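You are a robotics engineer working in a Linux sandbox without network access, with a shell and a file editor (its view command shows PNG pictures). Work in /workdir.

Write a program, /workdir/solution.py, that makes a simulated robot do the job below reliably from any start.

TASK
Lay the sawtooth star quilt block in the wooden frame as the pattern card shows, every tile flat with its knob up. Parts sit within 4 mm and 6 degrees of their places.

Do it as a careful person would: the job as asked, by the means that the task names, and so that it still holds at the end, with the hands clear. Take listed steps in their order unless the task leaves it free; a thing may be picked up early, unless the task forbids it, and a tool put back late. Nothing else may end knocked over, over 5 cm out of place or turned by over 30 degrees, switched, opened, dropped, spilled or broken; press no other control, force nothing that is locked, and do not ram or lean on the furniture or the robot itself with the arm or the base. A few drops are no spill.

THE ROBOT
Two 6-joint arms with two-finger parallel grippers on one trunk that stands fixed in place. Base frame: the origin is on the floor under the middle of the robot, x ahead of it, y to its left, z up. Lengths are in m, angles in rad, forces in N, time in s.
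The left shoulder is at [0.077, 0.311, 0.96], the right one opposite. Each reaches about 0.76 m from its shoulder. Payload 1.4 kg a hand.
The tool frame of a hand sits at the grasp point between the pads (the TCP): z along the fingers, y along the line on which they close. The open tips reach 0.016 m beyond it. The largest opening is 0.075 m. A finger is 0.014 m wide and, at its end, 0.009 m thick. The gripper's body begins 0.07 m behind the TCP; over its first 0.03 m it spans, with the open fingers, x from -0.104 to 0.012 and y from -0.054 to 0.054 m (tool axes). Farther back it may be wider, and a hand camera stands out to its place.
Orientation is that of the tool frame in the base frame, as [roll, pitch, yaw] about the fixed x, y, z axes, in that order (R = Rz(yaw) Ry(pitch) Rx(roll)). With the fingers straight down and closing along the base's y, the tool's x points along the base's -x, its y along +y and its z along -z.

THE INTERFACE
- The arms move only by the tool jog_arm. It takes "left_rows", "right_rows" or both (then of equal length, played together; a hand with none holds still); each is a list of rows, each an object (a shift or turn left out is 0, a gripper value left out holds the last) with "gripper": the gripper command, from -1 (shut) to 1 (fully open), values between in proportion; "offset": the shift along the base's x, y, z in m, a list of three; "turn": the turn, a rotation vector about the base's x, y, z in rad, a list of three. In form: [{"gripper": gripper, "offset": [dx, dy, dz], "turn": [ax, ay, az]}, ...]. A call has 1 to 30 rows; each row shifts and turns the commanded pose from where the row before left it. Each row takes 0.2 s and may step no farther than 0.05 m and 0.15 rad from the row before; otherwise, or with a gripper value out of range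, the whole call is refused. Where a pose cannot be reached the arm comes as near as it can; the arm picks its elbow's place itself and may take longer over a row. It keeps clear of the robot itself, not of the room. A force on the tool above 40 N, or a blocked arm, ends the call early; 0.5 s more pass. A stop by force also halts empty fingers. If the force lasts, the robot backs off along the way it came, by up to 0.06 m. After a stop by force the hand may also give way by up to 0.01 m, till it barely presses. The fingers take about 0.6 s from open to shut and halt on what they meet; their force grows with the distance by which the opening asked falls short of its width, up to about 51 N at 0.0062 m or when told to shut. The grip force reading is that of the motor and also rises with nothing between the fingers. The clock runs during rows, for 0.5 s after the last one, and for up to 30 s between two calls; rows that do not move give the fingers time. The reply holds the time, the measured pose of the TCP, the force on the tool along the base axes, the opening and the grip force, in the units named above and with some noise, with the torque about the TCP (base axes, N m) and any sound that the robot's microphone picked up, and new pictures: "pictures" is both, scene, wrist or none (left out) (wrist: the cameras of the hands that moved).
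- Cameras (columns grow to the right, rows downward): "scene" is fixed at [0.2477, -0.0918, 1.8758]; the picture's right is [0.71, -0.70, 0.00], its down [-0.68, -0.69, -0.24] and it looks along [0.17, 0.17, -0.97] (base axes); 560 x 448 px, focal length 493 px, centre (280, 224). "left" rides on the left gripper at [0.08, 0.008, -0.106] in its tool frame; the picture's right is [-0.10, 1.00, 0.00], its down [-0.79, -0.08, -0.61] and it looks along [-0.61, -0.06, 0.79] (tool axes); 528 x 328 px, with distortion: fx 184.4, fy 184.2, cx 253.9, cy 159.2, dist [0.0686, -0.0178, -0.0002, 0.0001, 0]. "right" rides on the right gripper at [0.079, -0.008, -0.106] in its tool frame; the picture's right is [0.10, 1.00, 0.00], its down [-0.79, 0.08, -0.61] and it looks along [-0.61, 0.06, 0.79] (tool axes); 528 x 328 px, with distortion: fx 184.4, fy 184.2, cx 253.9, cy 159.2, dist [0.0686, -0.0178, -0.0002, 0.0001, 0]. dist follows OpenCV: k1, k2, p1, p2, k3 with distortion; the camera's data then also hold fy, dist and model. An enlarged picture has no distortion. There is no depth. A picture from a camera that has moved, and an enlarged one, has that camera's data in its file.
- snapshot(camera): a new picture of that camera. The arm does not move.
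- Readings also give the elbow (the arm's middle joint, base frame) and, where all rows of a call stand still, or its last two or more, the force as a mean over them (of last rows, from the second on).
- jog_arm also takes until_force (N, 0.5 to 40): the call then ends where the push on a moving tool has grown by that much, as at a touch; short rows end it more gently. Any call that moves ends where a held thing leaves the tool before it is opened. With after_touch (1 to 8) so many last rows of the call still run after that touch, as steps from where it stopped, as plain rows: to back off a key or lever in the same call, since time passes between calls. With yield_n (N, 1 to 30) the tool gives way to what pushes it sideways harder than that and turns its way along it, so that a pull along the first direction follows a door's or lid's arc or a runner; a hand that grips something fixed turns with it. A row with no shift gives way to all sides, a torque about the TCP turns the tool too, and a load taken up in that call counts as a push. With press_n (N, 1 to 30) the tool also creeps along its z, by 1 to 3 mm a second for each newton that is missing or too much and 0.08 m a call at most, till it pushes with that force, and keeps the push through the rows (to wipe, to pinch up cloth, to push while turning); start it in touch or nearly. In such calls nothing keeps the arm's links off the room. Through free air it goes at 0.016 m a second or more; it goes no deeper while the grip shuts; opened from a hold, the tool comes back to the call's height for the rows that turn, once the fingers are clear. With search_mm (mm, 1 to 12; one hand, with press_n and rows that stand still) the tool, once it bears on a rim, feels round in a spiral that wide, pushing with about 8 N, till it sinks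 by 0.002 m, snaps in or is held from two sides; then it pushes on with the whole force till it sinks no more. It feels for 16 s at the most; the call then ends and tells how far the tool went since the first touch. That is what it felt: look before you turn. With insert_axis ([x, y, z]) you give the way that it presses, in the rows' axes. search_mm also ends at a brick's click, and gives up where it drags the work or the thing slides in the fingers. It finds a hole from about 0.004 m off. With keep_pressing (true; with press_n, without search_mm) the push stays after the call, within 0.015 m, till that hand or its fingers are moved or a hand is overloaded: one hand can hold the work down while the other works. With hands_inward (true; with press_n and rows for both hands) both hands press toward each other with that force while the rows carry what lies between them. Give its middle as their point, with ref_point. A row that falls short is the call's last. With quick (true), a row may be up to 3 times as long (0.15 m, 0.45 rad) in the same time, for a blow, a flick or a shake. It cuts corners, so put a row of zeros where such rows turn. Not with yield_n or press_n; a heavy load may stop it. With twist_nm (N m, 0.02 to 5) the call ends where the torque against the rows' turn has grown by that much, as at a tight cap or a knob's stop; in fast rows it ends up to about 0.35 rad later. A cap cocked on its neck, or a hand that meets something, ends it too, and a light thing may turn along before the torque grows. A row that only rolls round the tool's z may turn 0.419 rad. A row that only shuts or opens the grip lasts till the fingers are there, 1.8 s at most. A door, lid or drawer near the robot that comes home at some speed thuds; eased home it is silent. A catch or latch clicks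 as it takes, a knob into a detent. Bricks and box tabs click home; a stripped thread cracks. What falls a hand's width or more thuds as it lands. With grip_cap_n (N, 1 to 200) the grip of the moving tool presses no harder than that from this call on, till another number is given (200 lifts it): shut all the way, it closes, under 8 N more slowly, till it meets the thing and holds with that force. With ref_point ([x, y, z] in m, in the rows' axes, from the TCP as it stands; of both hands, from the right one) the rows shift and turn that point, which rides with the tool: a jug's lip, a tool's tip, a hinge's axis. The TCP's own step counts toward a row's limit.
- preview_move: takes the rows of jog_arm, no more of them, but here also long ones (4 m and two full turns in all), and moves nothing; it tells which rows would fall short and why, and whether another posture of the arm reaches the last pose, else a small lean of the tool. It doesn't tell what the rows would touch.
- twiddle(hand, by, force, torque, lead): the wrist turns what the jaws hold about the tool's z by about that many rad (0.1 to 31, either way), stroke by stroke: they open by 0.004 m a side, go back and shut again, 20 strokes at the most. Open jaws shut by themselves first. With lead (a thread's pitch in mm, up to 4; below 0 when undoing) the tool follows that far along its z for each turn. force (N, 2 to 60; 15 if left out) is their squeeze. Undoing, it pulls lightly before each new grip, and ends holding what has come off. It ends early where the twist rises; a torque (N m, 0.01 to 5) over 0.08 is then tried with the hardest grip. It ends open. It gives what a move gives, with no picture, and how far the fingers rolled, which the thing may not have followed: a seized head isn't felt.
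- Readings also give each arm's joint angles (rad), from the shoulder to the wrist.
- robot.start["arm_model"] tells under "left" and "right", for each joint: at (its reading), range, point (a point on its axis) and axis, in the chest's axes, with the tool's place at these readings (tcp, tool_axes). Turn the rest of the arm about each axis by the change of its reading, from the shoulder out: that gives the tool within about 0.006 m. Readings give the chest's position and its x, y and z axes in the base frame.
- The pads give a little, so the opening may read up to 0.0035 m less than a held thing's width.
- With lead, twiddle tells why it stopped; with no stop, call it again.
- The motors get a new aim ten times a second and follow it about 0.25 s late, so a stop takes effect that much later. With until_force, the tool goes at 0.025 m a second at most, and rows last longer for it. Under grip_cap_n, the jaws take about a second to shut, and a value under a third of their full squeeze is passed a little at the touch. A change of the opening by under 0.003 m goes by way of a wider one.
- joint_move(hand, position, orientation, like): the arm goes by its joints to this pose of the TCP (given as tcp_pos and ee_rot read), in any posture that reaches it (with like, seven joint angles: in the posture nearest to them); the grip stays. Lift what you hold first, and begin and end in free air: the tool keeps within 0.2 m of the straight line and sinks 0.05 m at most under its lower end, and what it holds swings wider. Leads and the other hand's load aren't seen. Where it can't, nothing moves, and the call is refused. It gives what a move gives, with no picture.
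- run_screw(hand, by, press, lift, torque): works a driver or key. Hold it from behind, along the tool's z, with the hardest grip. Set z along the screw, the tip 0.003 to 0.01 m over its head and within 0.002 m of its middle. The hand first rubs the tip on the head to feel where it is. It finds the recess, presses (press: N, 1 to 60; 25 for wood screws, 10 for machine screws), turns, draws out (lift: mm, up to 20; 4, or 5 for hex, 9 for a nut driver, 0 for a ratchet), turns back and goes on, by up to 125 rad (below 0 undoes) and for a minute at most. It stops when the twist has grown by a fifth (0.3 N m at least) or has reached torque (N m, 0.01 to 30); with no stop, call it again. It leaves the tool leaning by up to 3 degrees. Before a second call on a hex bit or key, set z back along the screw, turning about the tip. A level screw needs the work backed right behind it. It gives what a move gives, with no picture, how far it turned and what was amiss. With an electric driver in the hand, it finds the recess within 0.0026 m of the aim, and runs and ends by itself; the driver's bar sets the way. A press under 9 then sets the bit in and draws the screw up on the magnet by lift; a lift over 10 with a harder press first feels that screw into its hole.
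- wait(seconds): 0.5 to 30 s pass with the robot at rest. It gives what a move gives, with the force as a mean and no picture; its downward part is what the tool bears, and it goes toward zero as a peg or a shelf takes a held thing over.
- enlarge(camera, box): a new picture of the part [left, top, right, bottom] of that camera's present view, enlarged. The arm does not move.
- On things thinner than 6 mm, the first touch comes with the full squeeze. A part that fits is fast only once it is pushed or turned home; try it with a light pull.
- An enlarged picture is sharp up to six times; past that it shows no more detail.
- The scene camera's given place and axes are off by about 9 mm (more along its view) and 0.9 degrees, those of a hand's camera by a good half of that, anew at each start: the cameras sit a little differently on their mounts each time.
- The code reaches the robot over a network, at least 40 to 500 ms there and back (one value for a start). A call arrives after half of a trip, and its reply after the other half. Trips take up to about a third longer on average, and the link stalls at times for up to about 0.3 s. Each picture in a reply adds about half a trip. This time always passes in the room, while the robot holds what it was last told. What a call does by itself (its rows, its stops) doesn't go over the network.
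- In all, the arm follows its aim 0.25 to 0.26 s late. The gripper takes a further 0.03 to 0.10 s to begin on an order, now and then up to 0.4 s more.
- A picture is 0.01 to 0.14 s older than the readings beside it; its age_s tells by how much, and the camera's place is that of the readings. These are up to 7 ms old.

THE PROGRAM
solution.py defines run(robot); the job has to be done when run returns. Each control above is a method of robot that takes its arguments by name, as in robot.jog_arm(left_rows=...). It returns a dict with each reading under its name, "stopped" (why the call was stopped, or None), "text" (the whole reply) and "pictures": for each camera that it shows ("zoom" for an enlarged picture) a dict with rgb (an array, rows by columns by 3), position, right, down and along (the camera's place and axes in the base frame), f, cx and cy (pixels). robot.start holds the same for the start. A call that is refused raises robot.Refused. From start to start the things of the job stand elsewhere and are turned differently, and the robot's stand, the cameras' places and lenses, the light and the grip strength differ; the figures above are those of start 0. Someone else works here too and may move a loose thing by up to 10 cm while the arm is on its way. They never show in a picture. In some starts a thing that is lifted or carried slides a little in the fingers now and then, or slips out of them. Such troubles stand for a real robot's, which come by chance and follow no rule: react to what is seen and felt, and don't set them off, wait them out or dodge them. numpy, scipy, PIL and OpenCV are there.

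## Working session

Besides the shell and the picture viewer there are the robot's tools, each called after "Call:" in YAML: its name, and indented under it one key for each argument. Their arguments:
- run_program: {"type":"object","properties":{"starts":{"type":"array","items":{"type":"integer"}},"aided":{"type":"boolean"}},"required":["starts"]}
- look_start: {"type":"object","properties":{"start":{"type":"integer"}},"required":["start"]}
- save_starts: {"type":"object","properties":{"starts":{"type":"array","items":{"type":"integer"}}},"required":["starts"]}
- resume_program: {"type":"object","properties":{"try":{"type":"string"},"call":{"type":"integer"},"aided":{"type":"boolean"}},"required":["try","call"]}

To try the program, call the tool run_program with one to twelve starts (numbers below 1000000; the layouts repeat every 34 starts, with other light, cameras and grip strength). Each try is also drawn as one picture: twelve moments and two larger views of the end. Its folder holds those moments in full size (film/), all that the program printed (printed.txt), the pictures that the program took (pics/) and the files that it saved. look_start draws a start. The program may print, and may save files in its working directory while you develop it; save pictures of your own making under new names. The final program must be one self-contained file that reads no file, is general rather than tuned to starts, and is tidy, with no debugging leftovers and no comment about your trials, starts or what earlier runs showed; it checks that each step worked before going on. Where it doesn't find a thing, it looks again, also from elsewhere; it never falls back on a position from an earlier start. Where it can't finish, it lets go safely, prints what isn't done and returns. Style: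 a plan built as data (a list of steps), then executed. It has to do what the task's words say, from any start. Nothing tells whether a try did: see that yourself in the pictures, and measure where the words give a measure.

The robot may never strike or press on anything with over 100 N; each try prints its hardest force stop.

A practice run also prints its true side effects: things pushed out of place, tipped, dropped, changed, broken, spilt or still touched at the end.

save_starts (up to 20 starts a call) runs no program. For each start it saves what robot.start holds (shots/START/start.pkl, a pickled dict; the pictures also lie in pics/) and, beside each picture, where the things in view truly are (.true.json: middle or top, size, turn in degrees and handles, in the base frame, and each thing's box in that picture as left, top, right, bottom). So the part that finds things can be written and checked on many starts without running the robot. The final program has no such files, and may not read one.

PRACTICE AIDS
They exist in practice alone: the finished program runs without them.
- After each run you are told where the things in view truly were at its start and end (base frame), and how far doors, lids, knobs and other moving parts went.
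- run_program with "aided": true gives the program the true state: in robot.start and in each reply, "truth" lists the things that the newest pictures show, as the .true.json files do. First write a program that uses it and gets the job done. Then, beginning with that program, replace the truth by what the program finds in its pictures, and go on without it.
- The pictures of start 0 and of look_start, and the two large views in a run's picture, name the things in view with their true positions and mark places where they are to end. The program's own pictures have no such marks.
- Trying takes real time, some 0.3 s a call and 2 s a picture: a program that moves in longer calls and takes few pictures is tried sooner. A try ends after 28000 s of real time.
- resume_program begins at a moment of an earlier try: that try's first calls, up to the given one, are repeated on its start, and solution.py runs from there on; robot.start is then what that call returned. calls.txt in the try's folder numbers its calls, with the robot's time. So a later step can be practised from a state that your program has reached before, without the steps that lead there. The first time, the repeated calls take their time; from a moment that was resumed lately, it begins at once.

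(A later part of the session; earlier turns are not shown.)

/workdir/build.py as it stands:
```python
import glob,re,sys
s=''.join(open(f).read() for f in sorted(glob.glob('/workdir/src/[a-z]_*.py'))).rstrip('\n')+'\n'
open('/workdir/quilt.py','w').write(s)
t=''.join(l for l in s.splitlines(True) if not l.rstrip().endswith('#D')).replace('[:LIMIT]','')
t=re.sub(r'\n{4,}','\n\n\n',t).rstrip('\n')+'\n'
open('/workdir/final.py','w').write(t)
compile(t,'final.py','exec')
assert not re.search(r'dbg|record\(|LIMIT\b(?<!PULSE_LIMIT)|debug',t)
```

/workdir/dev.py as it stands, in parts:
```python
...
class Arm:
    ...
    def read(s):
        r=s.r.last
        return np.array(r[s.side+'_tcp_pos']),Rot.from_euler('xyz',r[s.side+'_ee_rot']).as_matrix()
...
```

Call:
run_program:
  starts: [37,110,115,127,129,130,132,135]

```text
start 37: the program ran to its end; ended at 1043 s after 826 calls; force stops 0; side effects: none; picture: runs/033_start37/film.png
truly, at the start (base frame, m): quilt block frame middle [0.42, 0.01, 0.755], turned -90.0 degrees; square tile middle [0.394, 0.272, 0.76], turned -165.0 degrees; square tile middle [0.461, -0.265, 0.76], turned -90.0 degrees; square tile middle [0.474, 0.374, 0.756], turned 69.0 degrees; square tile middle [0.662, -0.321, 0.752], turned 21.0 degrees; large triangle tile middle [0.605, 0.082, 0.759], turned -178.0 degrees; large triangle tile middle [0.257, -0.213, 0.755], turned 132.0 degrees; large triangle tile middle [0.64, 0.201, 0.752], turned 110.0 degrees; large triangle tile middle [0.551, -0.265, 0.76], turned 94.0 degrees; small triangle tile middle [0.364, 0.38, 0.752], turned 65.0 degrees; small triangle tile middle [0.394, -0.202, 0.76], turned -17.0 degrees; small triangle tile middle [0.297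, 0.32, 0.76], turned 96.0 degrees; small triangle tile middle [0.481, -0.345, 0.755], turned -21.0 degrees; small triangle tile middle [0.525, -0.171, 0.76], turned 112.0 degrees; small triangle tile middle [0.568, 0.376, 0.752], turned 175.0 degrees; small triangle tile middle [0.651, -0.191, 0.752], turned 126.0 degrees
truly, at the end (base frame, m): quilt block frame middle [0.42, 0.01, 0.755], turned -90.0 degrees; square tile middle [0.352, -0.058, 0.766], turned -180.0 degrees; square tile middle [0.488, 0.078, 0.766], turned 0.0 degrees; square tile middle [0.352, 0.078, 0.766], turned 0.0 degrees; square tile middle [0.488, -0.059, 0.766], turned 0.0 degrees; large triangle tile middle [0.421, -0.058, 0.766], turned 0.0 degrees; large triangle tile middle [0.419, 0.078, 0.766], turned 180.0 degrees; large triangle tile middle [0.352, 0.011, 0.766], turned -90.0 degrees; large triangle tile middle [0.488, 0.01, 0.766], turned 90.0 degrees; small triangle tile middle [0.353, 0.034, 0.766], turned -90.0 degrees; small triangle tile middle [0.486, -0.014, 0.766], turned 90.0 degrees; small triangle tile middle [0.396, -0.057, 0.766], turned 1.0 degrees; small triangle tile middle [0.444, 0.077, 0.766], turned -180.0 degrees; small triangle tile middle [0.488, 0.033, 0.766], turned 89.0 degrees; small triangle tile middle [0.397, 0.077, 0.766], turned -179.0 degrees; small triangle tile middle [0.444, -0.057, 0.766], turned -1.0 degrees
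The block is laid.

start 110: the program ran to its end; ended at 1176 s after 863 calls; force stops 0; side effects: none; picture: runs/033_start110/film.png
truly, at the start (base frame, m): quilt block frame middle [0.42, -0.09, 0.755], turned -90.0 degrees; square tile middle [0.325, 0.075, 0.76], turned -82.0 degrees; square tile middle [0.518, -0.403, 0.76], turned -126.0 degrees; square tile middle [0.618, 0.218, 0.757], turned -71.0 degrees; square tile middle [0.271, -0.262, 0.758], turned 76.0 degrees; large triangle tile middle [0.528, 0.086, 0.76], turned -112.0 degrees; large triangle tile middle [0.267, -0.35, 0.757], turned 101.0 degrees; large triangle tile middle [0.275, 0.162, 0.76], turned 117.0 degrees; large triangle tile middle [0.629, -0.393, 0.752], turned -89.0 degrees; small triangle tile middle [0.515, 0.273, 0.757], turned 49.0 degrees; small triangle tile middle [0.442, -0.288, 0.76], turned -44.0 degrees; small triangle tile middle [0.627, -0.048, 0.752], turned 9.0 degrees; small triangle tile middle [0.661, -0.29, 0.752], turned -60.0 degrees; small triangle tile middle [0.362, -0.468, 0.752], turned -120.0 degrees; small triangle tile middle [0.396, 0.076, 0.76], turned 154.0 degrees; small triangle tile middle [0.581, -0.166, 0.76], turned 47.0 degrees
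truly, at the end (base frame, m): quilt block frame middle [0.42, -0.09, 0.755], turned -90.0 degrees; square tile middle [0.352, -0.022, 0.766], turned -90.0 degrees; square tile middle [0.488, -0.022, 0.766], turned -90.0 degrees; square tile middle [0.488, -0.158, 0.766], turned -90.0 degrees; square tile middle [0.352, -0.158, 0.766], turned 0.0 degrees; large triangle tile middle [0.352, -0.091, 0.766], turned -90.0 degrees; large triangle tile middle [0.488, -0.089, 0.766], turned 90.0 degrees; large triangle tile middle [0.42, -0.022, 0.766], turned 180.0 degrees; large triangle tile middle [0.421, -0.157, 0.766], turned 0.0 degrees; small triangle tile middle [0.444, -0.023, 0.766], turned 180.0 degrees; small triangle tile middle [0.487, -0.112, 0.766], turned 90.0 degrees; small triangle tile middle [0.396, -0.157, 0.766], turned -1.0 degrees; small triangle tile middle [0.352, -0.066, 0.766], turned -90.0 degrees; small triangle tile middle [0.488, -0.066, 0.766], turned 90.0 degrees; small triangle tile middle [0.396, -0.024, 0.766], turned -180.0 degrees; small triangle tile middle [0.353, -0.114, 0.766], turned -89.0 degrees
The block is laid.

start 115: the program ran to its end; ended at 1609 s after 1281 calls; force stops 0; side effects: none; picture: runs/033_start115/film.png
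truly, at the start (base frame, m): quilt block frame middle [0.52, -0.09, 0.755], turned -90.0 degrees; square tile middle [0.372, 0.064, 0.758], turned -103.0 degrees; square tile middle [0.54, -0.454, 0.756], turned -51.0 degrees; square tile middle [0.547, 0.14, 0.76], turned -50.0 degrees; square tile middle [0.689, -0.201, 0.76], turned 165.0 degrees; large triangle tile middle [0.72, -0.014, 0.756], turned 94.0 degrees; large triangle tile middle [0.622, -0.387, 0.76], turned -79.0 degrees; large triangle tile middle [0.38, 0.28, 0.755], turned 51.0 degrees; large triangle tile middle [0.766, -0.283, 0.752], turned -108.0 degrees; small triangle tile middle [0.742, 0.141, 0.752], turned -87.0 degrees; small triangle tile middle [0.51, -0.262, 0.76], turned 10.0 degrees; small triangle tile middle [0.529, 0.067, 0.76], turned -61.0 degrees; small triangle tile middle [0.516, -0.344, 0.76], turned -92.0 degrees; small triangle tile middle [0.419, -0.267, 0.76], turned 93.0 degrees; small triangle tile middle [0.684, -0.108, 0.76], turned -86.0 degrees; small triangle tile middle [0.453, -0.422, 0.76], turned 22.0 degrees
truly, at the end (base frame, m): quilt block frame middle [0.52, -0.09, 0.755], turned -90.0 degrees; square tile middle [0.588, -0.021, 0.766], turned 180.0 degrees; square tile middle [0.452, -0.021, 0.766], turned 0.0 degrees; square tile middle [0.452, -0.157, 0.766], turned -90.0 degrees; square tile middle [0.588, -0.158, 0.766], turned 180.0 degrees; large triangle tile middle [0.521, -0.158, 0.766], turned 0.0 degrees; large triangle tile middle [0.588, -0.089, 0.766], turned 90.0 degrees; large triangle tile middle [0.521, -0.021, 0.766], turned -180.0 degrees; large triangle tile middle [0.452, -0.09, 0.766], turned -90.0 degrees; small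 triangle tile middle [0.497, -0.157, 0.766], turned -1.0 degrees; small triangle tile middle [0.586, -0.114, 0.766], turned 90.0 degrees; small triangle tile middle [0.453, -0.066, 0.766], turned -90.0 degrees; small triangle tile middle [0.544, -0.022, 0.766], turned 180.0 degrees; small triangle tile middle [0.496, -0.022, 0.766], turned 179.0 degrees; small triangle tile middle [0.453, -0.113, 0.766], turned -91.0 degrees; small triangle tile middle [0.587, -0.066, 0.766], turned 89.0 degrees
Trying again: the green tile has slid in the fingers.
Trying again: the green tile has left the fingers.
Trying again: the red tile has slid in the fingers.
Trying again: the yellow tile has slid in the fingers.
The block is laid.

start 127: the program ran to its end; ended at 1307 s after 935 calls; force stops 0; side effects: none; picture: runs/033_start127/film.png
truly, at the start (base frame, m): quilt block frame middle [0.47, -0.04, 0.755], turned -90.0 degrees; square tile middle [0.659, 0.036, 0.758], turned 64.0 degrees; square tile middle [0.531, -0.279, 0.76], turned 101.0 degrees; square tile middle [0.392, 0.135, 0.76], turned 6.0 degrees; square tile middle [0.559, -0.206, 0.76], turned 168.0 degrees; large triangle tile middle [0.316, 0.102, 0.757], turned 98.0 degrees; large triangle tile middle [0.318, -0.395, 0.755], turned 98.0 degrees; large triangle tile middle [0.729, 0.218, 0.752], turned -107.0 degrees; large triangle tile middle [0.643, -0.13, 0.76], turned 177.0 degrees; small triangle tile middle [0.437, 0.358, 0.752], turned 119.0 degrees; small triangle tile middle [0.689, -0.227, 0.752], turned -141.0 degrees; small triangle tile middle [0.539, 0.171, 0.76], turned -88.0 degrees; small triangle tile middle [0.403, -0.293, 0.76], turned 167.0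 degrees; small triangle tile middle [0.329, -0.225, 0.76], turned 130.0 degrees; small triangle tile middle [0.353, 0.342, 0.752], turned 3.0 degrees; small triangle tile middle [0.633, -0.342, 0.76], turned 78.0 degrees
truly, at the end (base frame, m): quilt block frame middle [0.47, -0.04, 0.755], turned -90.0 degrees; square tile middle [0.538, -0.108, 0.766], turned 90.0 degrees; square tile middle [0.538, 0.028, 0.766], turned 180.0 degrees; square tile middle [0.402, 0.028, 0.766], turned 0.0 degrees; square tile middle [0.402, -0.108, 0.766], turned -180.0 degrees; large triangle tile middle [0.538, -0.039, 0.766], turned 91.0 degrees; large triangle tile middle [0.47, 0.028, 0.766], turned -180.0 degrees; large triangle tile middle [0.471, -0.107, 0.766], turned 0.0 degrees; large triangle tile middle [0.403, -0.04, 0.766], turned -90.0 degrees; small triangle tile middle [0.403, -0.016, 0.766], turned -91.0 degrees; small triangle tile middle [0.446, -0.107, 0.766], turned 0.0 degrees; small triangle tile middle [0.494, 0.027, 0.766], turned 180.0 degrees; small triangle tile middle [0.537, -0.064, 0.766], turned 91.0 degrees; small triangle tile middle [0.537, -0.016, 0.766], turned 90.0 degrees; small triangle tile middle [0.403, -0.064, 0.766], turned -90.0 degrees; small triangle tile middle [0.446, 0.027, 0.766], turned 180.0 degrees
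Trying again: the fingers missed a green tile.
The block is laid.

start 129: the program ran to its end; ended at 1404 s after 873 calls; force stops 0; side effects: none; picture: runs/033_start129/film.png
truly, at the start (base frame, m): quilt block frame middle [0.366, -0.04, 0.755], turned -91.0 degrees; square tile middle [0.536, 0.119, 0.76], turned 161.0 degrees; square tile middle [0.435, -0.292, 0.76], turned -46.0 degrees; square tile middle [0.522, 0.318, 0.756], turned 86.0 degrees; square tile middle [0.611, -0.168, 0.752], turned -124.0 degrees; large triangle tile middle [0.267, 0.236, 0.76], turned -148.0 degrees; large triangle tile middle [0.295, -0.312, 0.76], turned 75.0 degrees; large triangle tile middle [0.613, 0.178, 0.752], turned -92.0 degrees; large triangle tile middle [0.58, -0.063, 0.754], turned -140.0 degrees; small triangle tile middle [0.354, 0.348, 0.752], turned 109.0 degrees; small triangle tile middle [0.605, -0.24, 0.752], turned 180.0 degrees; small triangle tile middle [0.449, 0.163, 0.76], turned -16.0 degrees; small triangle tile middle [0.242, -0.212, 0.76], turned 173.0 degrees; small triangle tile middle [0.38, -0.405, 0.757], turned -29.0 degrees; small triangle tile middle [0.248, 0.154, 0.76], turned 73.0 degrees; small triangle tile middle [0.495, -0.387, 0.759], turned -166.0 degrees
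truly, at the end (base frame, m): quilt block frame middle [0.366, -0.04, 0.755], turned -91.0 degrees; square tile middle [0.297, -0.107, 0.766], turned 89.0 degrees; square tile middle [0.435, 0.027, 0.766], turned -1.0 degrees; square tile middle [0.299, 0.029, 0.766], turned -1.0 degrees; square tile middle [0.433, -0.109, 0.766], turned -91.0 degrees; large triangle tile middle [0.367, 0.027, 0.766], turned 179.0 degrees; large triangle tile middle [0.433, -0.041, 0.766], turned 89.0 degrees; large triangle tile middle [0.298, -0.038, 0.766], turned -90.0 degrees; large triangle tile middle [0.364, -0.107, 0.766], turned 0.0 degrees; small triangle tile middle [0.39, 0.027, 0.766], turned 179.0 degrees; small triangle tile middle [0.341, -0.106, 0.766], turned -1.0 degrees; small triangle tile middle [0.299, -0.015, 0.766], turned -91.0 degrees; small triangle tile middle [0.432, -0.064, 0.766], turned 89.0 degrees; small triangle tile middle [0.433, -0.017, 0.766], turned 88.0 degrees; small triangle tile middle [0.388, -0.108, 0.766], turned -2.0 degrees; small triangle tile middle [0.343, 0.027, 0.766], turned -180.0 degrees
The block is laid.

start 130: the program ran to its end; ended at 1114 s after 891 calls; force stops 0; side effects: none; picture: runs/033_start130/film.png
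truly, at the start (base frame, m): quilt block frame middle [0.42, -0.14, 0.755], turned -90.0 degrees; square tile middle [0.325, 0.025, 0.76], turned -82.0 degrees; square tile middle [0.529, -0.386, 0.76], turned 96.0 degrees; square tile middle [0.536, 0.236, 0.752], turned -65.0 degrees; square tile middle [0.406, -0.307, 0.76], turned -51.0 degrees; large triangle tile middle [0.613, 0.092, 0.757], turned 91.0 degrees; large triangle tile middle [0.329, -0.415, 0.76], turned -96.0 degrees; large triangle tile middle [0.617, 0.0, 0.758], turned 10.0 degrees; large triangle tile middle [0.684, -0.449, 0.752], turned 9.0 degrees; small triangle tile middle [0.251, 0.052, 0.751], turned -116.0 degrees; small triangle tile middle [0.649, -0.222, 0.752], turned -34.0 degrees; small triangle tile middle [0.586, -0.135, 0.76], turned 128.0 degrees; small triangle tile middle [0.671, -0.355, 0.752], turned 3.0 degrees; small triangle tile middle [0.306, -0.315, 0.76], turned 139.0 degrees; small triangle tile middle [0.324, 0.248, 0.752], turned -35.0 degrees; small triangle tile middle [0.546, -0.464, 0.76], turned -124.0 degrees
truly, at the end (base frame, m): quilt block frame middle [0.42, -0.14, 0.755], turned -90.0 degrees; square tile middle [0.352, -0.072, 0.766], turned -90.0 degrees; square tile middle [0.352, -0.208, 0.766], turned 90.0 degrees; square tile middle [0.488, -0.208, 0.766], turned -90.0 degrees; square tile middle [0.488, -0.072, 0.766], turned 0.0 degrees; large triangle tile middle [0.421, -0.072, 0.766], turned -180.0 degrees; large triangle tile middle [0.488, -0.139, 0.766], turned 90.0 degrees; large triangle tile middle [0.42, -0.207, 0.766], turned 0.0 degrees; large triangle tile middle [0.352, -0.139, 0.766], turned -90.0 degrees; small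 triangle tile middle [0.444, -0.073, 0.766], turned -180.0 degrees; small triangle tile middle [0.396, -0.207, 0.766], turned 0.0 degrees; small triangle tile middle [0.487, -0.164, 0.766], turned 90.0 degrees; small triangle tile middle [0.353, -0.116, 0.766], turned -90.0 degrees; small triangle tile middle [0.488, -0.116, 0.766], turned 90.0 degrees; small triangle tile middle [0.444, -0.208, 0.766], turned 0.0 degrees; small triangle tile middle [0.396, -0.073, 0.766], turned 180.0 degrees
Trying again: the red tile has slid in the fingers.
Trying again: the yellow tile has slid in the fingers.
The block is laid.

start 132: the program ran to its end; ended at 1050 s after 850 calls; force stops 0; side effects: none; picture: runs/033_start132/film.png
truly, at the start (base frame, m): quilt block frame middle [0.47, -0.09, 0.755], turned -90.0 degrees; square tile middle [0.449, 0.151, 0.76], turned 149.0 degrees; square tile middle [0.635, -0.122, 0.76], turned 86.0 degrees; square tile middle [0.433, 0.26, 0.758], turned 153.0 degrees; square tile middle [0.382, -0.356, 0.76], turned -84.0 degrees; large triangle tile middle [0.555, 0.262, 0.757], turned -5.0 degrees; large triangle tile middle [0.329, -0.438, 0.759], turned 34.0 degrees; large triangle tile middle [0.633, -0.004, 0.76], turned -73.0 degrees; large triangle tile middle [0.684, -0.186, 0.754], turned 6.0 degrees; small triangle tile middle [0.351, 0.144, 0.76], turned 46.0 degrees; small triangle tile middle [0.46, -0.262, 0.76], turned 10.0 degrees; small triangle tile middle [0.688, 0.088, 0.752], turned 124.0 degrees; small triangle tile middle [0.528, -0.274, 0.76], turned 158.0 degrees; small triangle tile middle [0.57, -0.438, 0.76], turned 60.0 degrees; small triangle tile middle [0.608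, 0.144, 0.76], turned -86.0 degrees; small triangle tile middle [0.443, -0.464, 0.752], turned -166.0 degrees
truly, at the end (base frame, m): quilt block frame middle [0.467, -0.008, 0.755], turned -90.0 degrees; square tile middle [0.399, -0.077, 0.766], turned 90.0 degrees; square tile middle [0.536, -0.076, 0.766], turned 90.0 degrees; square tile middle [0.399, 0.059, 0.766], turned 90.0 degrees; square tile middle [0.535, 0.06, 0.766], turned 0.0 degrees; large triangle tile middle [0.467, 0.059, 0.766], turned -179.0 degrees; large triangle tile middle [0.535, -0.008, 0.766], turned 90.0 degrees; large triangle tile middle [0.467, -0.076, 0.766], turned 0.0 degrees; large triangle tile middle [0.4, -0.008, 0.766], turned -90.0 degrees; small triangle tile middle [0.401, 0.015, 0.766], turned -90.0 degrees; small triangle tile middle [0.535, -0.032, 0.766], turned 90.0 degrees; small triangle tile middle [0.443, -0.075, 0.766], turned 1.0 degrees; small triangle tile middle [0.49, 0.058, 0.766], turned -180.0 degrees; small triangle tile middle [0.534, 0.016, 0.766], turned 89.0 degrees; small triangle tile middle [0.4, -0.032, 0.766], turned -89.0 degrees; small triangle tile middle [0.443, 0.059, 0.766], turned -180.0 degrees
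The block is laid.

start 135: the program ran to its end; ended at 1191 s after 859 calls; force stops 0; side effects: none; picture: runs/033_start135/film.png
truly, at the start (base frame, m): quilt block frame middle [0.42, -0.04, 0.755], turned -90.0 degrees; square tile middle [0.589, 0.092, 0.76], turned -166.0 degrees; square tile middle [0.514, -0.306, 0.76], turned -56.0 degrees; square tile middle [0.606, 0.225, 0.759], turned 58.0 degrees; square tile middle [0.312, -0.414, 0.752], turned 42.0 degrees; large triangle tile middle [0.292, 0.197, 0.76], turned -16.0 degrees; large triangle tile middle [0.29, -0.315, 0.76], turned 153.0 degrees; large triangle tile middle [0.628, -0.171, 0.754], turned 22.0 degrees; large triangle tile middle [0.635, -0.301, 0.754], turned -29.0 degrees; small triangle tile middle [0.325, 0.305, 0.76], turned 173.0 degrees; small triangle tile middle [0.461, -0.423, 0.752], turned -149.0 degrees; small triangle tile middle [0.576, -0.027, 0.76], turned 73.0 degrees; small triangle tile middle [0.606, -0.391, 0.758], turned -95.0 degrees; small triangle tile middle [0.266, -0.188, 0.757], turned -170.0 degrees; small triangle tile middle [0.396, 0.268, 0.76], turned 162.0 degrees; small triangle tile middle [0.436, -0.217, 0.76], turned 116.0 degrees
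truly, at the end (base frame, m): quilt block frame middle [0.42, -0.04, 0.755], turned -90.0 degrees; square tile middle [0.352, -0.108, 0.766], turned -180.0 degrees; square tile middle [0.352, 0.028, 0.766], turned 0.0 degrees; square tile middle [0.488, -0.108, 0.766], turned 0.0 degrees; square tile middle [0.488, 0.028, 0.766], turned 90.0 degrees; large triangle tile middle [0.42, 0.028, 0.766], turned 180.0 degrees; large triangle tile middle [0.488, -0.04, 0.766], turned 90.0 degrees; large triangle tile middle [0.352, -0.04, 0.766], turned -90.0 degrees; large triangle tile middle [0.421, -0.107, 0.766], turned 0.0 degrees; small triangle tile middle [0.444, 0.027, 0.766], turned 180.0 degrees; small triangle tile middle [0.487, -0.063, 0.766], turned 90.0 degrees; small triangle tile middle [0.352, -0.016, 0.766], turned -90.0 degrees; small triangle tile middle [0.396, -0.107, 0.766], turned 0.0 degrees; small triangle tile middle [0.444, -0.107, 0.766], turned -1.0 degrees; small triangle tile middle [0.396, 0.027, 0.766], turned 180.0 degrees; small triangle tile middle [0.487, -0.016, 0.766], turned 89.0 degrees
The block is laid.
```

```bash
cd /workdir && python3 build.py && wc -l final.py quilt.py && awk 'length>120' final.py | wc -l && grep -n -i "dbg\|debug\|LIMIT\b" final.py | head; cp final.py solution.py; python3 -c "import ast;ast.parse(open('solution.py').read())"; head -60 final.py
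```

```text
  1960 final.py
  2002 quilt.py
  3962 total
0
650:PULSE_LIMIT = 0.026
963:        step = step / max(1, abs(step).max() / PULSE_LIMIT)
"""Lay the sawtooth star quilt block in its frame, as the pattern card shows.

The hand cameras do all the measuring: edge models of the frame and the tiles are fitted
to their pictures, so that hand, tile and frame are known relative to one another.
Poses are 4 x 4 matrices in the base frame; lengths are in m and angles in rad.
"""
from contextlib import contextmanager, suppress
from dataclasses import dataclass
from itertools import count, product

import cv2
import numpy as np
from scipy.linalg import block_diag
from scipy.optimize import minimize
from scipy.spatial.transform import Rotation

inv, norm = np.linalg.inv, np.linalg.norm
UP = np.array([0.0, 0.0, 1.0])


class Trouble(Exception):
    """A step did not work."""


# ---------------------------------------------------------------- poses

def make_pose(turn=(0, 0, 0), shift=(0, 0, 0)):
    """The pose with this rotation vector and this position."""
    pose = np.eye(4)
    pose[:3, :3] = cv2.Rodrigues(np.array(turn, float))[0]
    pose[:3, 3] = shift
    return pose


def flat_pose(place, yaw=0.0):
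    return make_pose((0, 0, yaw), place)


def apply(pose, points):
    return np.asarray(points) @ pose[:3, :3].T + pose[:3, 3]


def nudged(pose, step):
    """The pose turned about its own origin by step[:3] and shifted by step[3:]."""
    moved = make_pose(step[:3]) @ pose
    moved[:3, 3] = pose[:3, 3] + step[3:]
    return moved


def raised(pose, height):
    return make_pose(shift=(0, 0, height)) @ pose


def difference(pose, origin):
    """The step that nudges origin into pose."""
    turn = Rotation.from_matrix(pose[:3, :3] @ origin[:3, :3].T).as_rotvec()
    return np.r_[turn, pose[:3, 3] - origin[:3, 3]]


def yaw_of(pose):
```

Call:
run_program:
  starts: [200,201,202,203,204,205,206,207,208,209]

```text
start 200: the program ran to its end; ended at 1163 s after 920 calls; force stops 0; side effects: none; picture: runs/034_start200/film.png
truly, at the start (base frame, m): quilt block frame middle [0.47, -0.09, 0.755], turned -90.0 degrees; square tile middle [0.449, 0.151, 0.76], turned 149.0 degrees; square tile middle [0.635, -0.122, 0.76], turned 86.0 degrees; square tile middle [0.433, 0.26, 0.758], turned 153.0 degrees; square tile middle [0.382, -0.356, 0.76], turned -84.0 degrees; large triangle tile middle [0.555, 0.262, 0.757], turned -5.0 degrees; large triangle tile middle [0.329, -0.438, 0.759], turned 34.0 degrees; large triangle tile middle [0.633, -0.004, 0.76], turned -73.0 degrees; large triangle tile middle [0.684, -0.186, 0.754], turned 6.0 degrees; small triangle tile middle [0.351, 0.144, 0.76], turned 46.0 degrees; small triangle tile middle [0.46, -0.262, 0.76], turned 10.0 degrees; small triangle tile middle [0.688, 0.088, 0.752], turned 124.0 degrees; small triangle tile middle [0.528, -0.274, 0.76], turned 158.0 degrees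; small triangle tile middle [0.57, -0.438, 0.76], turned 60.0 degrees; small triangle tile middle [0.608, 0.144, 0.76], turned -86.0 degrees; small triangle tile middle [0.443, -0.464, 0.752], turned -166.0 degrees
truly, at the end (base frame, m): quilt block frame middle [0.47, -0.09, 0.755], turned -90.0 degrees; square tile middle [0.402, -0.158, 0.766], turned 90.0 degrees; square tile middle [0.538, -0.158, 0.766], turned 90.0 degrees; square tile middle [0.402, -0.021, 0.766], turned 0.0 degrees; square tile middle [0.538, -0.022, 0.766], turned 0.0 degrees; large triangle tile middle [0.472, -0.022, 0.766], turned 180.0 degrees; large triangle tile middle [0.538, -0.09, 0.766], turned 89.0 degrees; large triangle tile middle [0.402, -0.09, 0.766], turned -90.0 degrees; large triangle tile middle [0.471, -0.157, 0.766], turned 0.0 degrees; small triangle tile middle [0.402, -0.066, 0.766], turned -89.0 degrees; small triangle tile middle [0.537, -0.114, 0.766], turned 89.0 degrees; small triangle tile middle [0.446, -0.157, 0.766], turned 0.0 degrees; small triangle tile middle [0.494, -0.023, 0.766], turned 180.0 degrees; small triangle tile middle [0.446, -0.023, 0.766], turned -180.0 degrees; small triangle tile middle [0.403, -0.113, 0.766], turned -89.0 degrees; small triangle tile middle [0.538, -0.066, 0.766], turned 88.0 degrees
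The block is laid.

start 201: the program ran to its end; ended at 1488 s after 1089 calls; force stops 0; side effects: none; picture: runs/034_start201/film.png
truly, at the start (base frame, m): quilt block frame middle [0.52, -0.19, 0.755], turned -90.0 degrees; square tile middle [0.391, -0.039, 0.76], turned 75.0 degrees; square tile middle [0.756, -0.333, 0.752], turned -71.0 degrees; square tile middle [0.542, 0.198, 0.752], turned -174.0 degrees; square tile middle [0.636, -0.431, 0.76], turned 78.0 degrees; large triangle tile middle [0.412, 0.188, 0.752], turned 7.0 degrees; large triangle tile middle [0.405, -0.473, 0.76], turned 92.0 degrees; large triangle tile middle [0.651, -0.02, 0.76], turned 86.0 degrees; large triangle tile middle [0.537, -0.437, 0.76], turned 159.0 degrees; small triangle tile middle [0.359, 0.04, 0.755], turned -172.0 degrees; small triangle tile middle [0.75, -0.421, 0.752], turned -61.0 degrees; small triangle tile middle [0.458, -0.003, 0.76], turned -81.0 degrees; small triangle tile middle [0.498, -0.527, 0.76], turned -71.0 degrees; small triangle tile middle [0.414, -0.348, 0.76], turned -80.0 degrees; small triangle tile middle [0.651, 0.103, 0.76], turned -73.0 degrees; small triangle tile middle [0.754, -0.187, 0.752], turned 120.0 degrees
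truly, at the end (base frame, m): quilt block frame middle [0.52, -0.19, 0.755], turned -90.0 degrees; square tile middle [0.588, -0.122, 0.766], turned 90.0 degrees; square tile middle [0.589, -0.258, 0.766], turned -90.0 degrees; square tile middle [0.452, -0.258, 0.766], turned 90.0 degrees; square tile middle [0.452, -0.122, 0.766], turned 90.0 degrees; large triangle tile middle [0.453, -0.189, 0.766], turned -89.0 degrees; large triangle tile middle [0.588, -0.19, 0.766], turned 90.0 degrees; large triangle tile middle [0.52, -0.258, 0.766], turned 0.0 degrees; large triangle tile middle [0.52, -0.122, 0.766], turned -180.0 degrees; small triangle tile middle [0.587, -0.214, 0.766], turned 90.0 degrees; small triangle tile middle [0.497, -0.257, 0.766], turned 0.0 degrees; small triangle tile middle [0.544, -0.123, 0.766], turned 180.0 degrees; small triangle tile middle [0.453, -0.166, 0.766], turned -90.0 degrees; small triangle tile middle [0.588, -0.166, 0.766], turned 89.0 degrees; small triangle tile middle [0.544, -0.258, 0.766], turned -1.0 degrees; small triangle tile middle [0.496, -0.123, 0.766], turned -179.0 degrees
Trying again: the right arm cannot get at the red tile.
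Trying again: a red tile is not where it was.
Trying again: the green tile has slid in the fingers.
The block is laid.

start 202: the program ran to its end; ended at 1204 s after 916 calls; force stops 0; side effects: none; picture: runs/034_start202/film.png
truly, at the start (base frame, m): quilt block frame middle [0.37, 0.01, 0.755], turned -90.0 degrees; square tile middle [0.346, 0.355, 0.759], turned 5.0 degrees; square tile middle [0.469, -0.15, 0.76], turned -8.0 degrees; square tile middle [0.492, 0.313, 0.76], turned 66.0 degrees; square tile middle [0.558, -0.153, 0.758], turned 102.0 degrees; large triangle tile middle [0.563, 0.141, 0.757], turned 104.0 degrees; large triangle tile middle [0.268, -0.351, 0.755], turned 149.0 degrees; large triangle tile middle [0.593, -0.062, 0.752], turned 89.0 degrees; large triangle tile middle [0.541, -0.29, 0.76], turned -152.0 degrees; small triangle tile middle [0.285, 0.162, 0.76], turned -80.0 degrees; small triangle tile middle [0.36, -0.162, 0.76], turned 10.0 degrees; small triangle tile middle [0.264, 0.294, 0.76], turned 178.0 degrees; small triangle tile middle [0.434, -0.337, 0.759], turned 26.0 degrees; small triangle tile middle [0.214, -0.155, 0.758], turned 73.0 degrees; small triangle tile middle [0.578, 0.285, 0.751], turned 154.0 degrees; small triangle tile middle [0.612, 0.047, 0.752], turned -172.0 degrees
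truly, at the end (base frame, m): quilt block frame middle [0.37, 0.01, 0.755], turned -90.0 degrees; square tile middle [0.302, -0.058, 0.766], turned -90.0 degrees; square tile middle [0.438, 0.078, 0.766], turned 0.0 degrees; square tile middle [0.302, 0.078, 0.766], turned 0.0 degrees; square tile middle [0.438, -0.058, 0.766], turned 90.0 degrees; large triangle tile middle [0.302, 0.011, 0.766], turned -90.0 degrees; large triangle tile middle [0.437, 0.01, 0.766], turned 89.0 degrees; large triangle tile middle [0.37, -0.057, 0.766], turned 0.0 degrees; large triangle tile middle [0.371, 0.078, 0.766], turned -179.0 degrees; small triangle tile middle [0.302, 0.034, 0.766], turned -90.0 degrees; small triangle tile middle [0.437, -0.014, 0.766], turned 90.0 degrees; small triangle tile middle [0.347, -0.057, 0.766], turned 0.0 degrees; small triangle tile middle [0.394, 0.077, 0.766], turned -180.0 degrees; small triangle tile middle [0.302, -0.014, 0.766], turned -91.0 degrees; small triangle tile middle [0.347, 0.077, 0.766], turned -178.0 degrees; small triangle tile middle [0.394, -0.058, 0.766], turned 0.0 degrees
Trying again: the red tile has slid in the fingers.
Trying again: the fingers missed a red tile.
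Trying again: the yellow tile has slid in the fingers.
The block is laid.

start 203: the program ran to its end; ended at 1370 s after 933 calls; force stops 0; side effects: none; picture: runs/034_start203/film.png
truly, at the start (base frame, m): quilt block frame middle [0.42, -0.04, 0.755], turned -90.0 degrees; square tile middle [0.589, 0.092, 0.76], turned -166.0 degrees; square tile middle [0.514, -0.306, 0.76], turned -56.0 degrees; square tile middle [0.606, 0.225, 0.759], turned 58.0 degrees; square tile middle [0.312, -0.414, 0.752], turned 42.0 degrees; large triangle tile middle [0.292, 0.197, 0.76], turned -16.0 degrees; large triangle tile middle [0.29, -0.315, 0.76], turned 153.0 degrees; large triangle tile middle [0.628, -0.171, 0.754], turned 22.0 degrees; large triangle tile middle [0.635, -0.301, 0.754], turned -29.0 degrees; small triangle tile middle [0.325, 0.305, 0.76], turned 173.0 degrees; small triangle tile middle [0.461, -0.423, 0.752], turned -149.0 degrees; small triangle tile middle [0.576, -0.027, 0.76], turned 73.0 degrees; small triangle tile middle [0.606, -0.391, 0.758], turned -95.0 degrees; small triangle tile middle [0.266, -0.188, 0.757], turned -170.0 degrees; small triangle tile middle [0.396, 0.268, 0.76], turned 162.0 degrees; small triangle tile middle [0.436, -0.217, 0.76], turned 116.0 degrees
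truly, at the end (base frame, m): quilt block frame middle [0.42, -0.039, 0.755], turned -90.0 degrees; square tile middle [0.352, -0.107, 0.766], turned 180.0 degrees; square tile middle [0.352, 0.029, 0.766], turned 0.0 degrees; square tile middle [0.488, -0.108, 0.766], turned 0.0 degrees; square tile middle [0.488, 0.029, 0.766], turned 90.0 degrees; large triangle tile middle [0.42, 0.028, 0.766], turned 180.0 degrees; large triangle tile middle [0.488, -0.038, 0.766], turned 90.0 degrees; large triangle tile middle [0.352, -0.039, 0.766], turned -90.0 degrees; large triangle tile middle [0.419, -0.107, 0.766], turned 0.0 degrees; small triangle tile middle [0.444, 0.027, 0.766], turned 180.0 degrees; small triangle tile middle [0.487, -0.063, 0.766], turned 90.0 degrees; small triangle tile middle [0.353, -0.015, 0.766], turned -90.0 degrees; small triangle tile middle [0.396, -0.106, 0.766], turned 0.0 degrees; small triangle tile middle [0.444, -0.107, 0.766], turned -1.0 degrees; small triangle tile middle [0.397, 0.028, 0.766], turned -180.0 degrees; small triangle tile middle [0.487, -0.016, 0.766], turned 89.0 degrees
Trying again: a yellow tile does not lie right.
The block is laid.

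start 204: the program ran to its end; ended at 1259 s after 862 calls; force stops 0; side effects: none; picture: runs/034_start204/film.png
truly, at the start (base frame, m): quilt block frame middle [0.42, 0.06, 0.755], turned -90.0 degrees; square tile middle [0.402, 0.397, 0.76], turned 10.0 degrees; square tile middle [0.395, -0.123, 0.76], turned -106.0 degrees; square tile middle [0.652, 0.231, 0.752], turned 115.0 degrees; square tile middle [0.678, -0.104, 0.752], turned -46.0 degrees; large triangle tile middle [0.588, 0.434, 0.754], turned -72.0 degrees; large triangle tile middle [0.315, -0.288, 0.759], turned -79.0 degrees; large triangle tile middle [0.532, 0.246, 0.76], turned -107.0 degrees; large triangle tile middle [0.567, -0.236, 0.76], turned -93.0 degrees; small triangle tile middle [0.309, 0.403, 0.76], turned -18.0 degrees; small triangle tile middle [0.643, -0.014, 0.752], turned 152.0 degrees; small triangle tile middle [0.406, 0.311, 0.76], turned 2.0 degrees; small triangle tile middle [0.496, -0.199, 0.76], turned -58.0 degrees; small triangle tile middle [0.485, -0.108, 0.76], turned -175.0 degrees; small triangle tile middle [0.647, 0.337, 0.752], turned -71.0 degrees; small triangle tile middle [0.44, -0.327, 0.752], turned -37.0 degrees
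truly, at the end (base frame, m): quilt block frame middle [0.42, 0.06, 0.755], turned -90.0 degrees; square tile middle [0.488, 0.128, 0.766], turned 0.0 degrees; square tile middle [0.352, 0.128, 0.766], turned -90.0 degrees; square tile middle [0.352, -0.009, 0.766], turned 90.0 degrees; square tile middle [0.488, -0.008, 0.766], turned 0.0 degrees; large triangle tile middle [0.421, 0.127, 0.766], turned 180.0 degrees; large triangle tile middle [0.353, 0.059, 0.766], turned -90.0 degrees; large triangle tile middle [0.488, 0.059, 0.766], turned 90.0 degrees; large triangle tile middle [0.421, -0.008, 0.766], turned 0.0 degrees; small triangle tile middle [0.444, 0.126, 0.766], turned -180.0 degrees; small triangle tile middle [0.396, -0.008, 0.766], turned 0.0 degrees; small triangle tile middle [0.487, 0.036, 0.766], turned 89.0 degrees; small triangle tile middle [0.353, 0.083, 0.766], turned -91.0 degrees; small triangle tile middle [0.353, 0.036, 0.766], turned -91.0 degrees; small triangle tile middle [0.444, -0.008, 0.766], turned 0.0 degrees; small triangle tile middle [0.488, 0.083, 0.766], turned 89.0 degrees
Trying again: a yellow tile is not where it was.
The block is laid.

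start 205: the program ran to its end; ended at 1468 s after 931 calls; force stops 1, the hardest at 40 N; side effects: none; picture: runs/034_start205/film.png
truly, at the start (base frame, m): quilt block frame middle [0.47, -0.14, 0.755], turned -90.0 degrees; square tile middle [0.415, -0.293, 0.76], turned 64.0 degrees; square tile middle [0.585, -0.473, 0.76], turned 179.0 degrees; square tile middle [0.445, 0.091, 0.76], turned 114.0 degrees; square tile middle [0.517, -0.445, 0.76], turned -66.0 degrees; large triangle tile middle [0.324, 0.193, 0.759], turned -85.0 degrees; large triangle tile middle [0.333, -0.495, 0.757], turned 7.0 degrees; large triangle tile middle [0.683, -0.039, 0.755], turned -28.0 degrees; large triangle tile middle [0.651, -0.397, 0.76], turned -14.0 degrees; small triangle tile middle [0.497, 0.253, 0.752], turned -152.0 degrees; small triangle tile middle [0.702, -0.244, 0.752], turned -83.0 degrees; small triangle tile middle [0.593, 0.076, 0.76], turned -165.0 degrees; small triangle tile middle [0.322, -0.426, 0.758], turned 14.0 degrees; small triangle tile middle [0.301, -0.291, 0.751], turned -70.0 degrees; small triangle tile middle [0.313, -0.059, 0.756], turned 99.0 degrees; small triangle tile middle [0.437, -0.379, 0.76], turned -93.0 degrees
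truly, at the end (base frame, m): quilt block frame middle [0.47, -0.14, 0.755], turned -90.0 degrees; square tile middle [0.538, -0.072, 0.766], turned 90.0 degrees; square tile middle [0.402, -0.208, 0.766], turned 180.0 degrees; square tile middle [0.538, -0.208, 0.766], turned 90.0 degrees; square tile middle [0.402, -0.072, 0.766], turned 0.0 degrees; large triangle tile middle [0.47, -0.072, 0.766], turned 179.0 degrees; large triangle tile middle [0.538, -0.14, 0.766], turned 89.0 degrees; large triangle tile middle [0.471, -0.208, 0.766], turned 0.0 degrees; large triangle tile middle [0.402, -0.14, 0.766], turned -90.0 degrees; small triangle tile middle [0.403, -0.117, 0.766], turned -91.0 degrees; small triangle tile middle [0.446, -0.207, 0.766], turned 0.0 degrees; small triangle tile middle [0.494, -0.073, 0.766], turned -180.0 degrees; small triangle tile middle [0.537, -0.164, 0.766], turned 89.0 degrees; small triangle tile middle [0.494, -0.208, 0.766], turned 0.0 degrees; small triangle tile middle [0.446, -0.073, 0.766], turned 180.0 degrees; small triangle tile middle [0.537, -0.117, 0.766], turned 88.0 degrees
The block is laid.

start 206: the program ran to its end; ended at 1068 s after 859 calls; force stops 1, the hardest at 40 N; side effects: none; picture: runs/034_start206/film.png
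truly, at the start (base frame, m): quilt block frame middle [0.37, -0.09, 0.755], turned -90.0 degrees; square tile middle [0.254, 0.072, 0.76], turned 142.0 degrees; square tile middle [0.599, -0.185, 0.752], turned 149.0 degrees; square tile middle [0.343, 0.154, 0.76], turned 62.0 degrees; square tile middle [0.565, -0.054, 0.757], turned -18.0 degrees; large triangle tile middle [0.384, 0.281, 0.754], turned 30.0 degrees; large triangle tile middle [0.239, -0.348, 0.76], turned 78.0 degrees; large triangle tile middle [0.455, 0.087, 0.76], turned -57.0 degrees; large triangle tile middle [0.506, -0.44, 0.758], turned 10.0 degrees; small triangle tile middle [0.234, 0.262, 0.757], turned -176.0 degrees; small triangle tile middle [0.396, -0.272, 0.76], turned 147.0 degrees; small triangle tile middle [0.61, 0.064, 0.752], turned 78.0 degrees; small triangle tile middle [0.488, -0.299, 0.76], turned 177.0 degrees; small triangle tile middle [0.264, -0.248, 0.76], turned -80.0 degrees; small triangle tile middle [0.574, 0.228, 0.75], turned 110.0 degrees; small triangle tile middle [0.415, -0.377, 0.76], turned -70.0 degrees
truly, at the end (base frame, m): quilt block frame middle [0.37, -0.09, 0.755], turned -90.0 degrees; square tile middle [0.438, -0.022, 0.766], turned 90.0 degrees; square tile middle [0.302, -0.158, 0.766], turned -180.0 degrees; square tile middle [0.302, -0.022, 0.766], turned 90.0 degrees; square tile middle [0.438, -0.158, 0.766], turned 0.0 degrees; large triangle tile middle [0.302, -0.091, 0.766], turned -90.0 degrees; large triangle tile middle [0.438, -0.089, 0.766], turned 90.0 degrees; large triangle tile middle [0.37, -0.158, 0.766], turned 0.0 degrees; large triangle tile middle [0.369, -0.023, 0.766], turned -180.0 degrees; small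 triangle tile middle [0.302, -0.066, 0.766], turned -90.0 degrees; small triangle tile middle [0.437, -0.114, 0.766], turned 90.0 degrees; small triangle tile middle [0.346, -0.157, 0.766], turned 0.0 degrees; small triangle tile middle [0.394, -0.024, 0.766], turned 180.0 degrees; small triangle tile middle [0.346, -0.023, 0.766], turned -180.0 degrees; small triangle tile middle [0.394, -0.158, 0.766], turned 0.0 degrees; small triangle tile middle [0.437, -0.066, 0.766], turned 88.0 degrees
Trying again: the fingers missed a red tile.
The block is laid.

start 207: the program ran to its end; ended at 1057 s after 855 calls; force stops 0; side effects: none; picture: runs/034_start207/film.png
truly, at the start (base frame, m): quilt block frame middle [0.42, 0.01, 0.755], turned -90.0 degrees; square tile middle [0.394, 0.272, 0.76], turned -165.0 degrees; square tile middle [0.461, -0.265, 0.76], turned -90.0 degrees; square tile middle [0.474, 0.374, 0.756], turned 69.0 degrees; square tile middle [0.662, -0.321, 0.752], turned 21.0 degrees; large triangle tile middle [0.605, 0.082, 0.759], turned -178.0 degrees; large triangle tile middle [0.257, -0.213, 0.755], turned 132.0 degrees; large triangle tile middle [0.64, 0.201, 0.752], turned 110.0 degrees; large triangle tile middle [0.551, -0.265, 0.76], turned 94.0 degrees; small triangle tile middle [0.364, 0.38, 0.752], turned 65.0 degrees; small triangle tile middle [0.394, -0.202, 0.76], turned -17.0 degrees; small triangle tile middle [0.297, 0.32, 0.76], turned 96.0 degrees; small triangle tile middle [0.481, -0.345, 0.755], turned -21.0 degrees; small triangle tile middle [0.525, -0.171, 0.76], turned 112.0 degrees; small triangle tile middle [0.568, 0.376, 0.752], turned 175.0 degrees; small triangle tile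 middle [0.651, -0.191, 0.752], turned 126.0 degrees
truly, at the end (base frame, m): quilt block frame middle [0.42, 0.01, 0.755], turned -90.0 degrees; square tile middle [0.351, -0.058, 0.766], turned 180.0 degrees; square tile middle [0.488, 0.078, 0.766], turned 0.0 degrees; square tile middle [0.352, 0.078, 0.766], turned 0.0 degrees; square tile middle [0.488, -0.058, 0.766], turned 0.0 degrees; large triangle tile middle [0.42, -0.057, 0.766], turned 0.0 degrees; large triangle tile middle [0.421, 0.077, 0.766], turned 179.0 degrees; large triangle tile middle [0.353, 0.01, 0.766], turned -90.0 degrees; large triangle tile middle [0.487, 0.01, 0.766], turned 90.0 degrees; small triangle tile middle [0.353, 0.034, 0.766], turned -90.0 degrees; small triangle tile middle [0.486, -0.014, 0.766], turned 90.0 degrees; small triangle tile middle [0.396, -0.057, 0.766], turned 0.0 degrees; small triangle tile middle [0.444, 0.077, 0.766], turned 179.0 degrees; small triangle tile middle [0.487, 0.033, 0.766], turned 89.0 degrees; small triangle tile middle [0.397, 0.077, 0.766], turned 179.0 degrees; small triangle tile middle [0.443, -0.057, 0.766], turned -1.0 degrees
Trying again: a red tile is not where it was.
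The block is laid.

start 208: the program ran to its end; ended at 1273 s after 857 calls; force stops 0; side effects: none; picture: runs/034_start208/film.png
truly, at the start (base frame, m): quilt block frame middle [0.42, -0.04, 0.755], turned -90.0 degrees; square tile middle [0.296, 0.147, 0.76], turned 24.0 degrees; square tile middle [0.575, -0.049, 0.76], turned -171.0 degrees; square tile middle [0.52, 0.111, 0.76], turned 168.0 degrees; square tile middle [0.382, -0.387, 0.759], turned 22.0 degrees; large triangle tile middle [0.515, 0.33, 0.754], turned -43.0 degrees; large triangle tile middle [0.444, -0.229, 0.76], turned 3.0 degrees; large triangle tile middle [0.653, 0.171, 0.752], turned -101.0 degrees; large triangle tile middle [0.605, -0.315, 0.759], turned -161.0 degrees; small triangle tile middle [0.278, 0.226, 0.752], turned 49.0 degrees; small triangle tile middle [0.655, -0.114, 0.752], turned -52.0 degrees; small triangle tile middle [0.432, 0.116, 0.76], turned -165.0 degrees; small triangle tile middle [0.414, -0.295, 0.76], turned -114.0 degrees; small triangle tile middle [0.269, -0.387, 0.758], turned 39.0 degrees; small triangle tile middle [0.369, 0.193, 0.76], turned 171.0 degrees; small triangle tile middle [0.669, -0.02, 0.752], turned 57.0 degrees
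truly, at the end (base frame, m): quilt block frame middle [0.42, -0.04, 0.755], turned -90.0 degrees; square tile middle [0.352, -0.108, 0.766], turned -90.0 degrees; square tile middle [0.488, -0.108, 0.766], turned 180.0 degrees; square tile middle [0.352, 0.028, 0.766], turned -180.0 degrees; square tile middle [0.488, 0.028, 0.766], turned 90.0 degrees; large triangle tile middle [0.42, 0.028, 0.766], turned 180.0 degrees; large triangle tile middle [0.487, -0.04, 0.766], turned 90.0 degrees; large triangle tile middle [0.419, -0.108, 0.766], turned 0.0 degrees; large triangle tile middle [0.352, -0.04, 0.766], turned -90.0 degrees; small triangle tile middle [0.352, -0.016, 0.766], turned -90.0 degrees; small triangle tile middle [0.397, -0.107, 0.766], turned 0.0 degrees; small triangle tile middle [0.444, 0.027, 0.766], turned 180.0 degrees; small triangle tile middle [0.487, -0.064, 0.766], turned 90.0 degrees; small triangle tile middle [0.488, -0.016, 0.766], turned 90.0 degrees; small triangle tile middle [0.396, 0.027, 0.766], turned -179.0 degrees; small triangle tile middle [0.444, -0.108, 0.766], turned 0.0 degrees
The block is laid.

start 209: the program ran to its end; ended at 1418 s after 896 calls; force stops 0; side effects: none; picture: runs/034_start209/film.png
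truly, at the start (base frame, m): quilt block frame middle [0.37, -0.09, 0.755], turned -90.0 degrees; square tile middle [0.274, 0.122, 0.76], turned 127.0 degrees; square tile middle [0.542, -0.157, 0.76], turned 111.0 degrees; square tile middle [0.602, 0.052, 0.752], turned -19.0 degrees; square tile middle [0.249, -0.38, 0.76], turned 135.0 degrees; large triangle tile middle [0.552, -0.077, 0.76], turned 153.0 degrees; large triangle tile middle [0.387, -0.267, 0.76], turned -21.0 degrees; large triangle tile middle [0.53, 0.271, 0.757], turned 87.0 degrees; large triangle tile middle [0.501, -0.365, 0.76], turned 94.0 degrees; small triangle tile middle [0.276, 0.335, 0.752], turned -144.0 degrees; small triangle tile middle [0.615, -0.345, 0.752], turned 3.0 degrees; small triangle tile middle [0.274, 0.244, 0.76], turned -146.0 degrees; small triangle tile middle [0.634, -0.428, 0.752], turned 38.0 degrees; small triangle tile middle [0.434, -0.413, 0.76], turned 174.0 degrees; small triangle tile middle [0.362, 0.08, 0.76], turned 160.0 degrees; small triangle tile middle [0.32, -0.47, 0.752], turned -90.0 degrees
truly, at the end (base frame, m): quilt block frame middle [0.371, -0.089, 0.755], turned -90.0 degrees; square tile middle [0.439, -0.021, 0.766], turned 90.0 degrees; square tile middle [0.302, -0.157, 0.766], turned 90.0 degrees; square tile middle [0.439, -0.157, 0.766], turned -90.0 degrees; square tile middle [0.302, -0.021, 0.766], turned -90.0 degrees; large triangle tile middle [0.371, -0.157, 0.766], turned 0.0 degrees; large triangle tile middle [0.438, -0.09, 0.766], turned 90.0 degrees; large triangle tile middle [0.304, -0.088, 0.766], turned -90.0 degrees; large triangle tile middle [0.369, -0.021, 0.766], turned -180.0 degrees; small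 triangle tile middle [0.304, -0.066, 0.766], turned -91.0 degrees; small triangle tile middle [0.437, -0.113, 0.766], turned 90.0 degrees; small triangle tile middle [0.391, -0.022, 0.766], turned -180.0 degrees; small triangle tile middle [0.348, -0.155, 0.766], turned 0.0 degrees; small triangle tile middle [0.346, -0.022, 0.766], turned -180.0 degrees; small triangle tile middle [0.303, -0.112, 0.766], turned -88.0 degrees; small triangle tile middle [0.438, -0.067, 0.766], turned 91.0 degrees
The block is laid.
```

```bash
cd /workdir && cp solution.py fallback_034.py && ls runs/034_start209 runs/034_start209/film | head -40; python3 -c "
from PIL import Image
im=Image.open('runs/034_start209/film.png');print(im.size)"
```

```text
runs/034_start209:
calls.txt
film
film.png
pics
printed.txt
solution.py

runs/034_start209/film:
00_0s.png
01_52s.png
02_90s.png
03_156s.png
04_223s.png
05_346s.png
06_476s.png
07_694s.png
08_811s.png
09_1002s.png
10_1171s.png
11_1418s.png
(1280, 1000)
```

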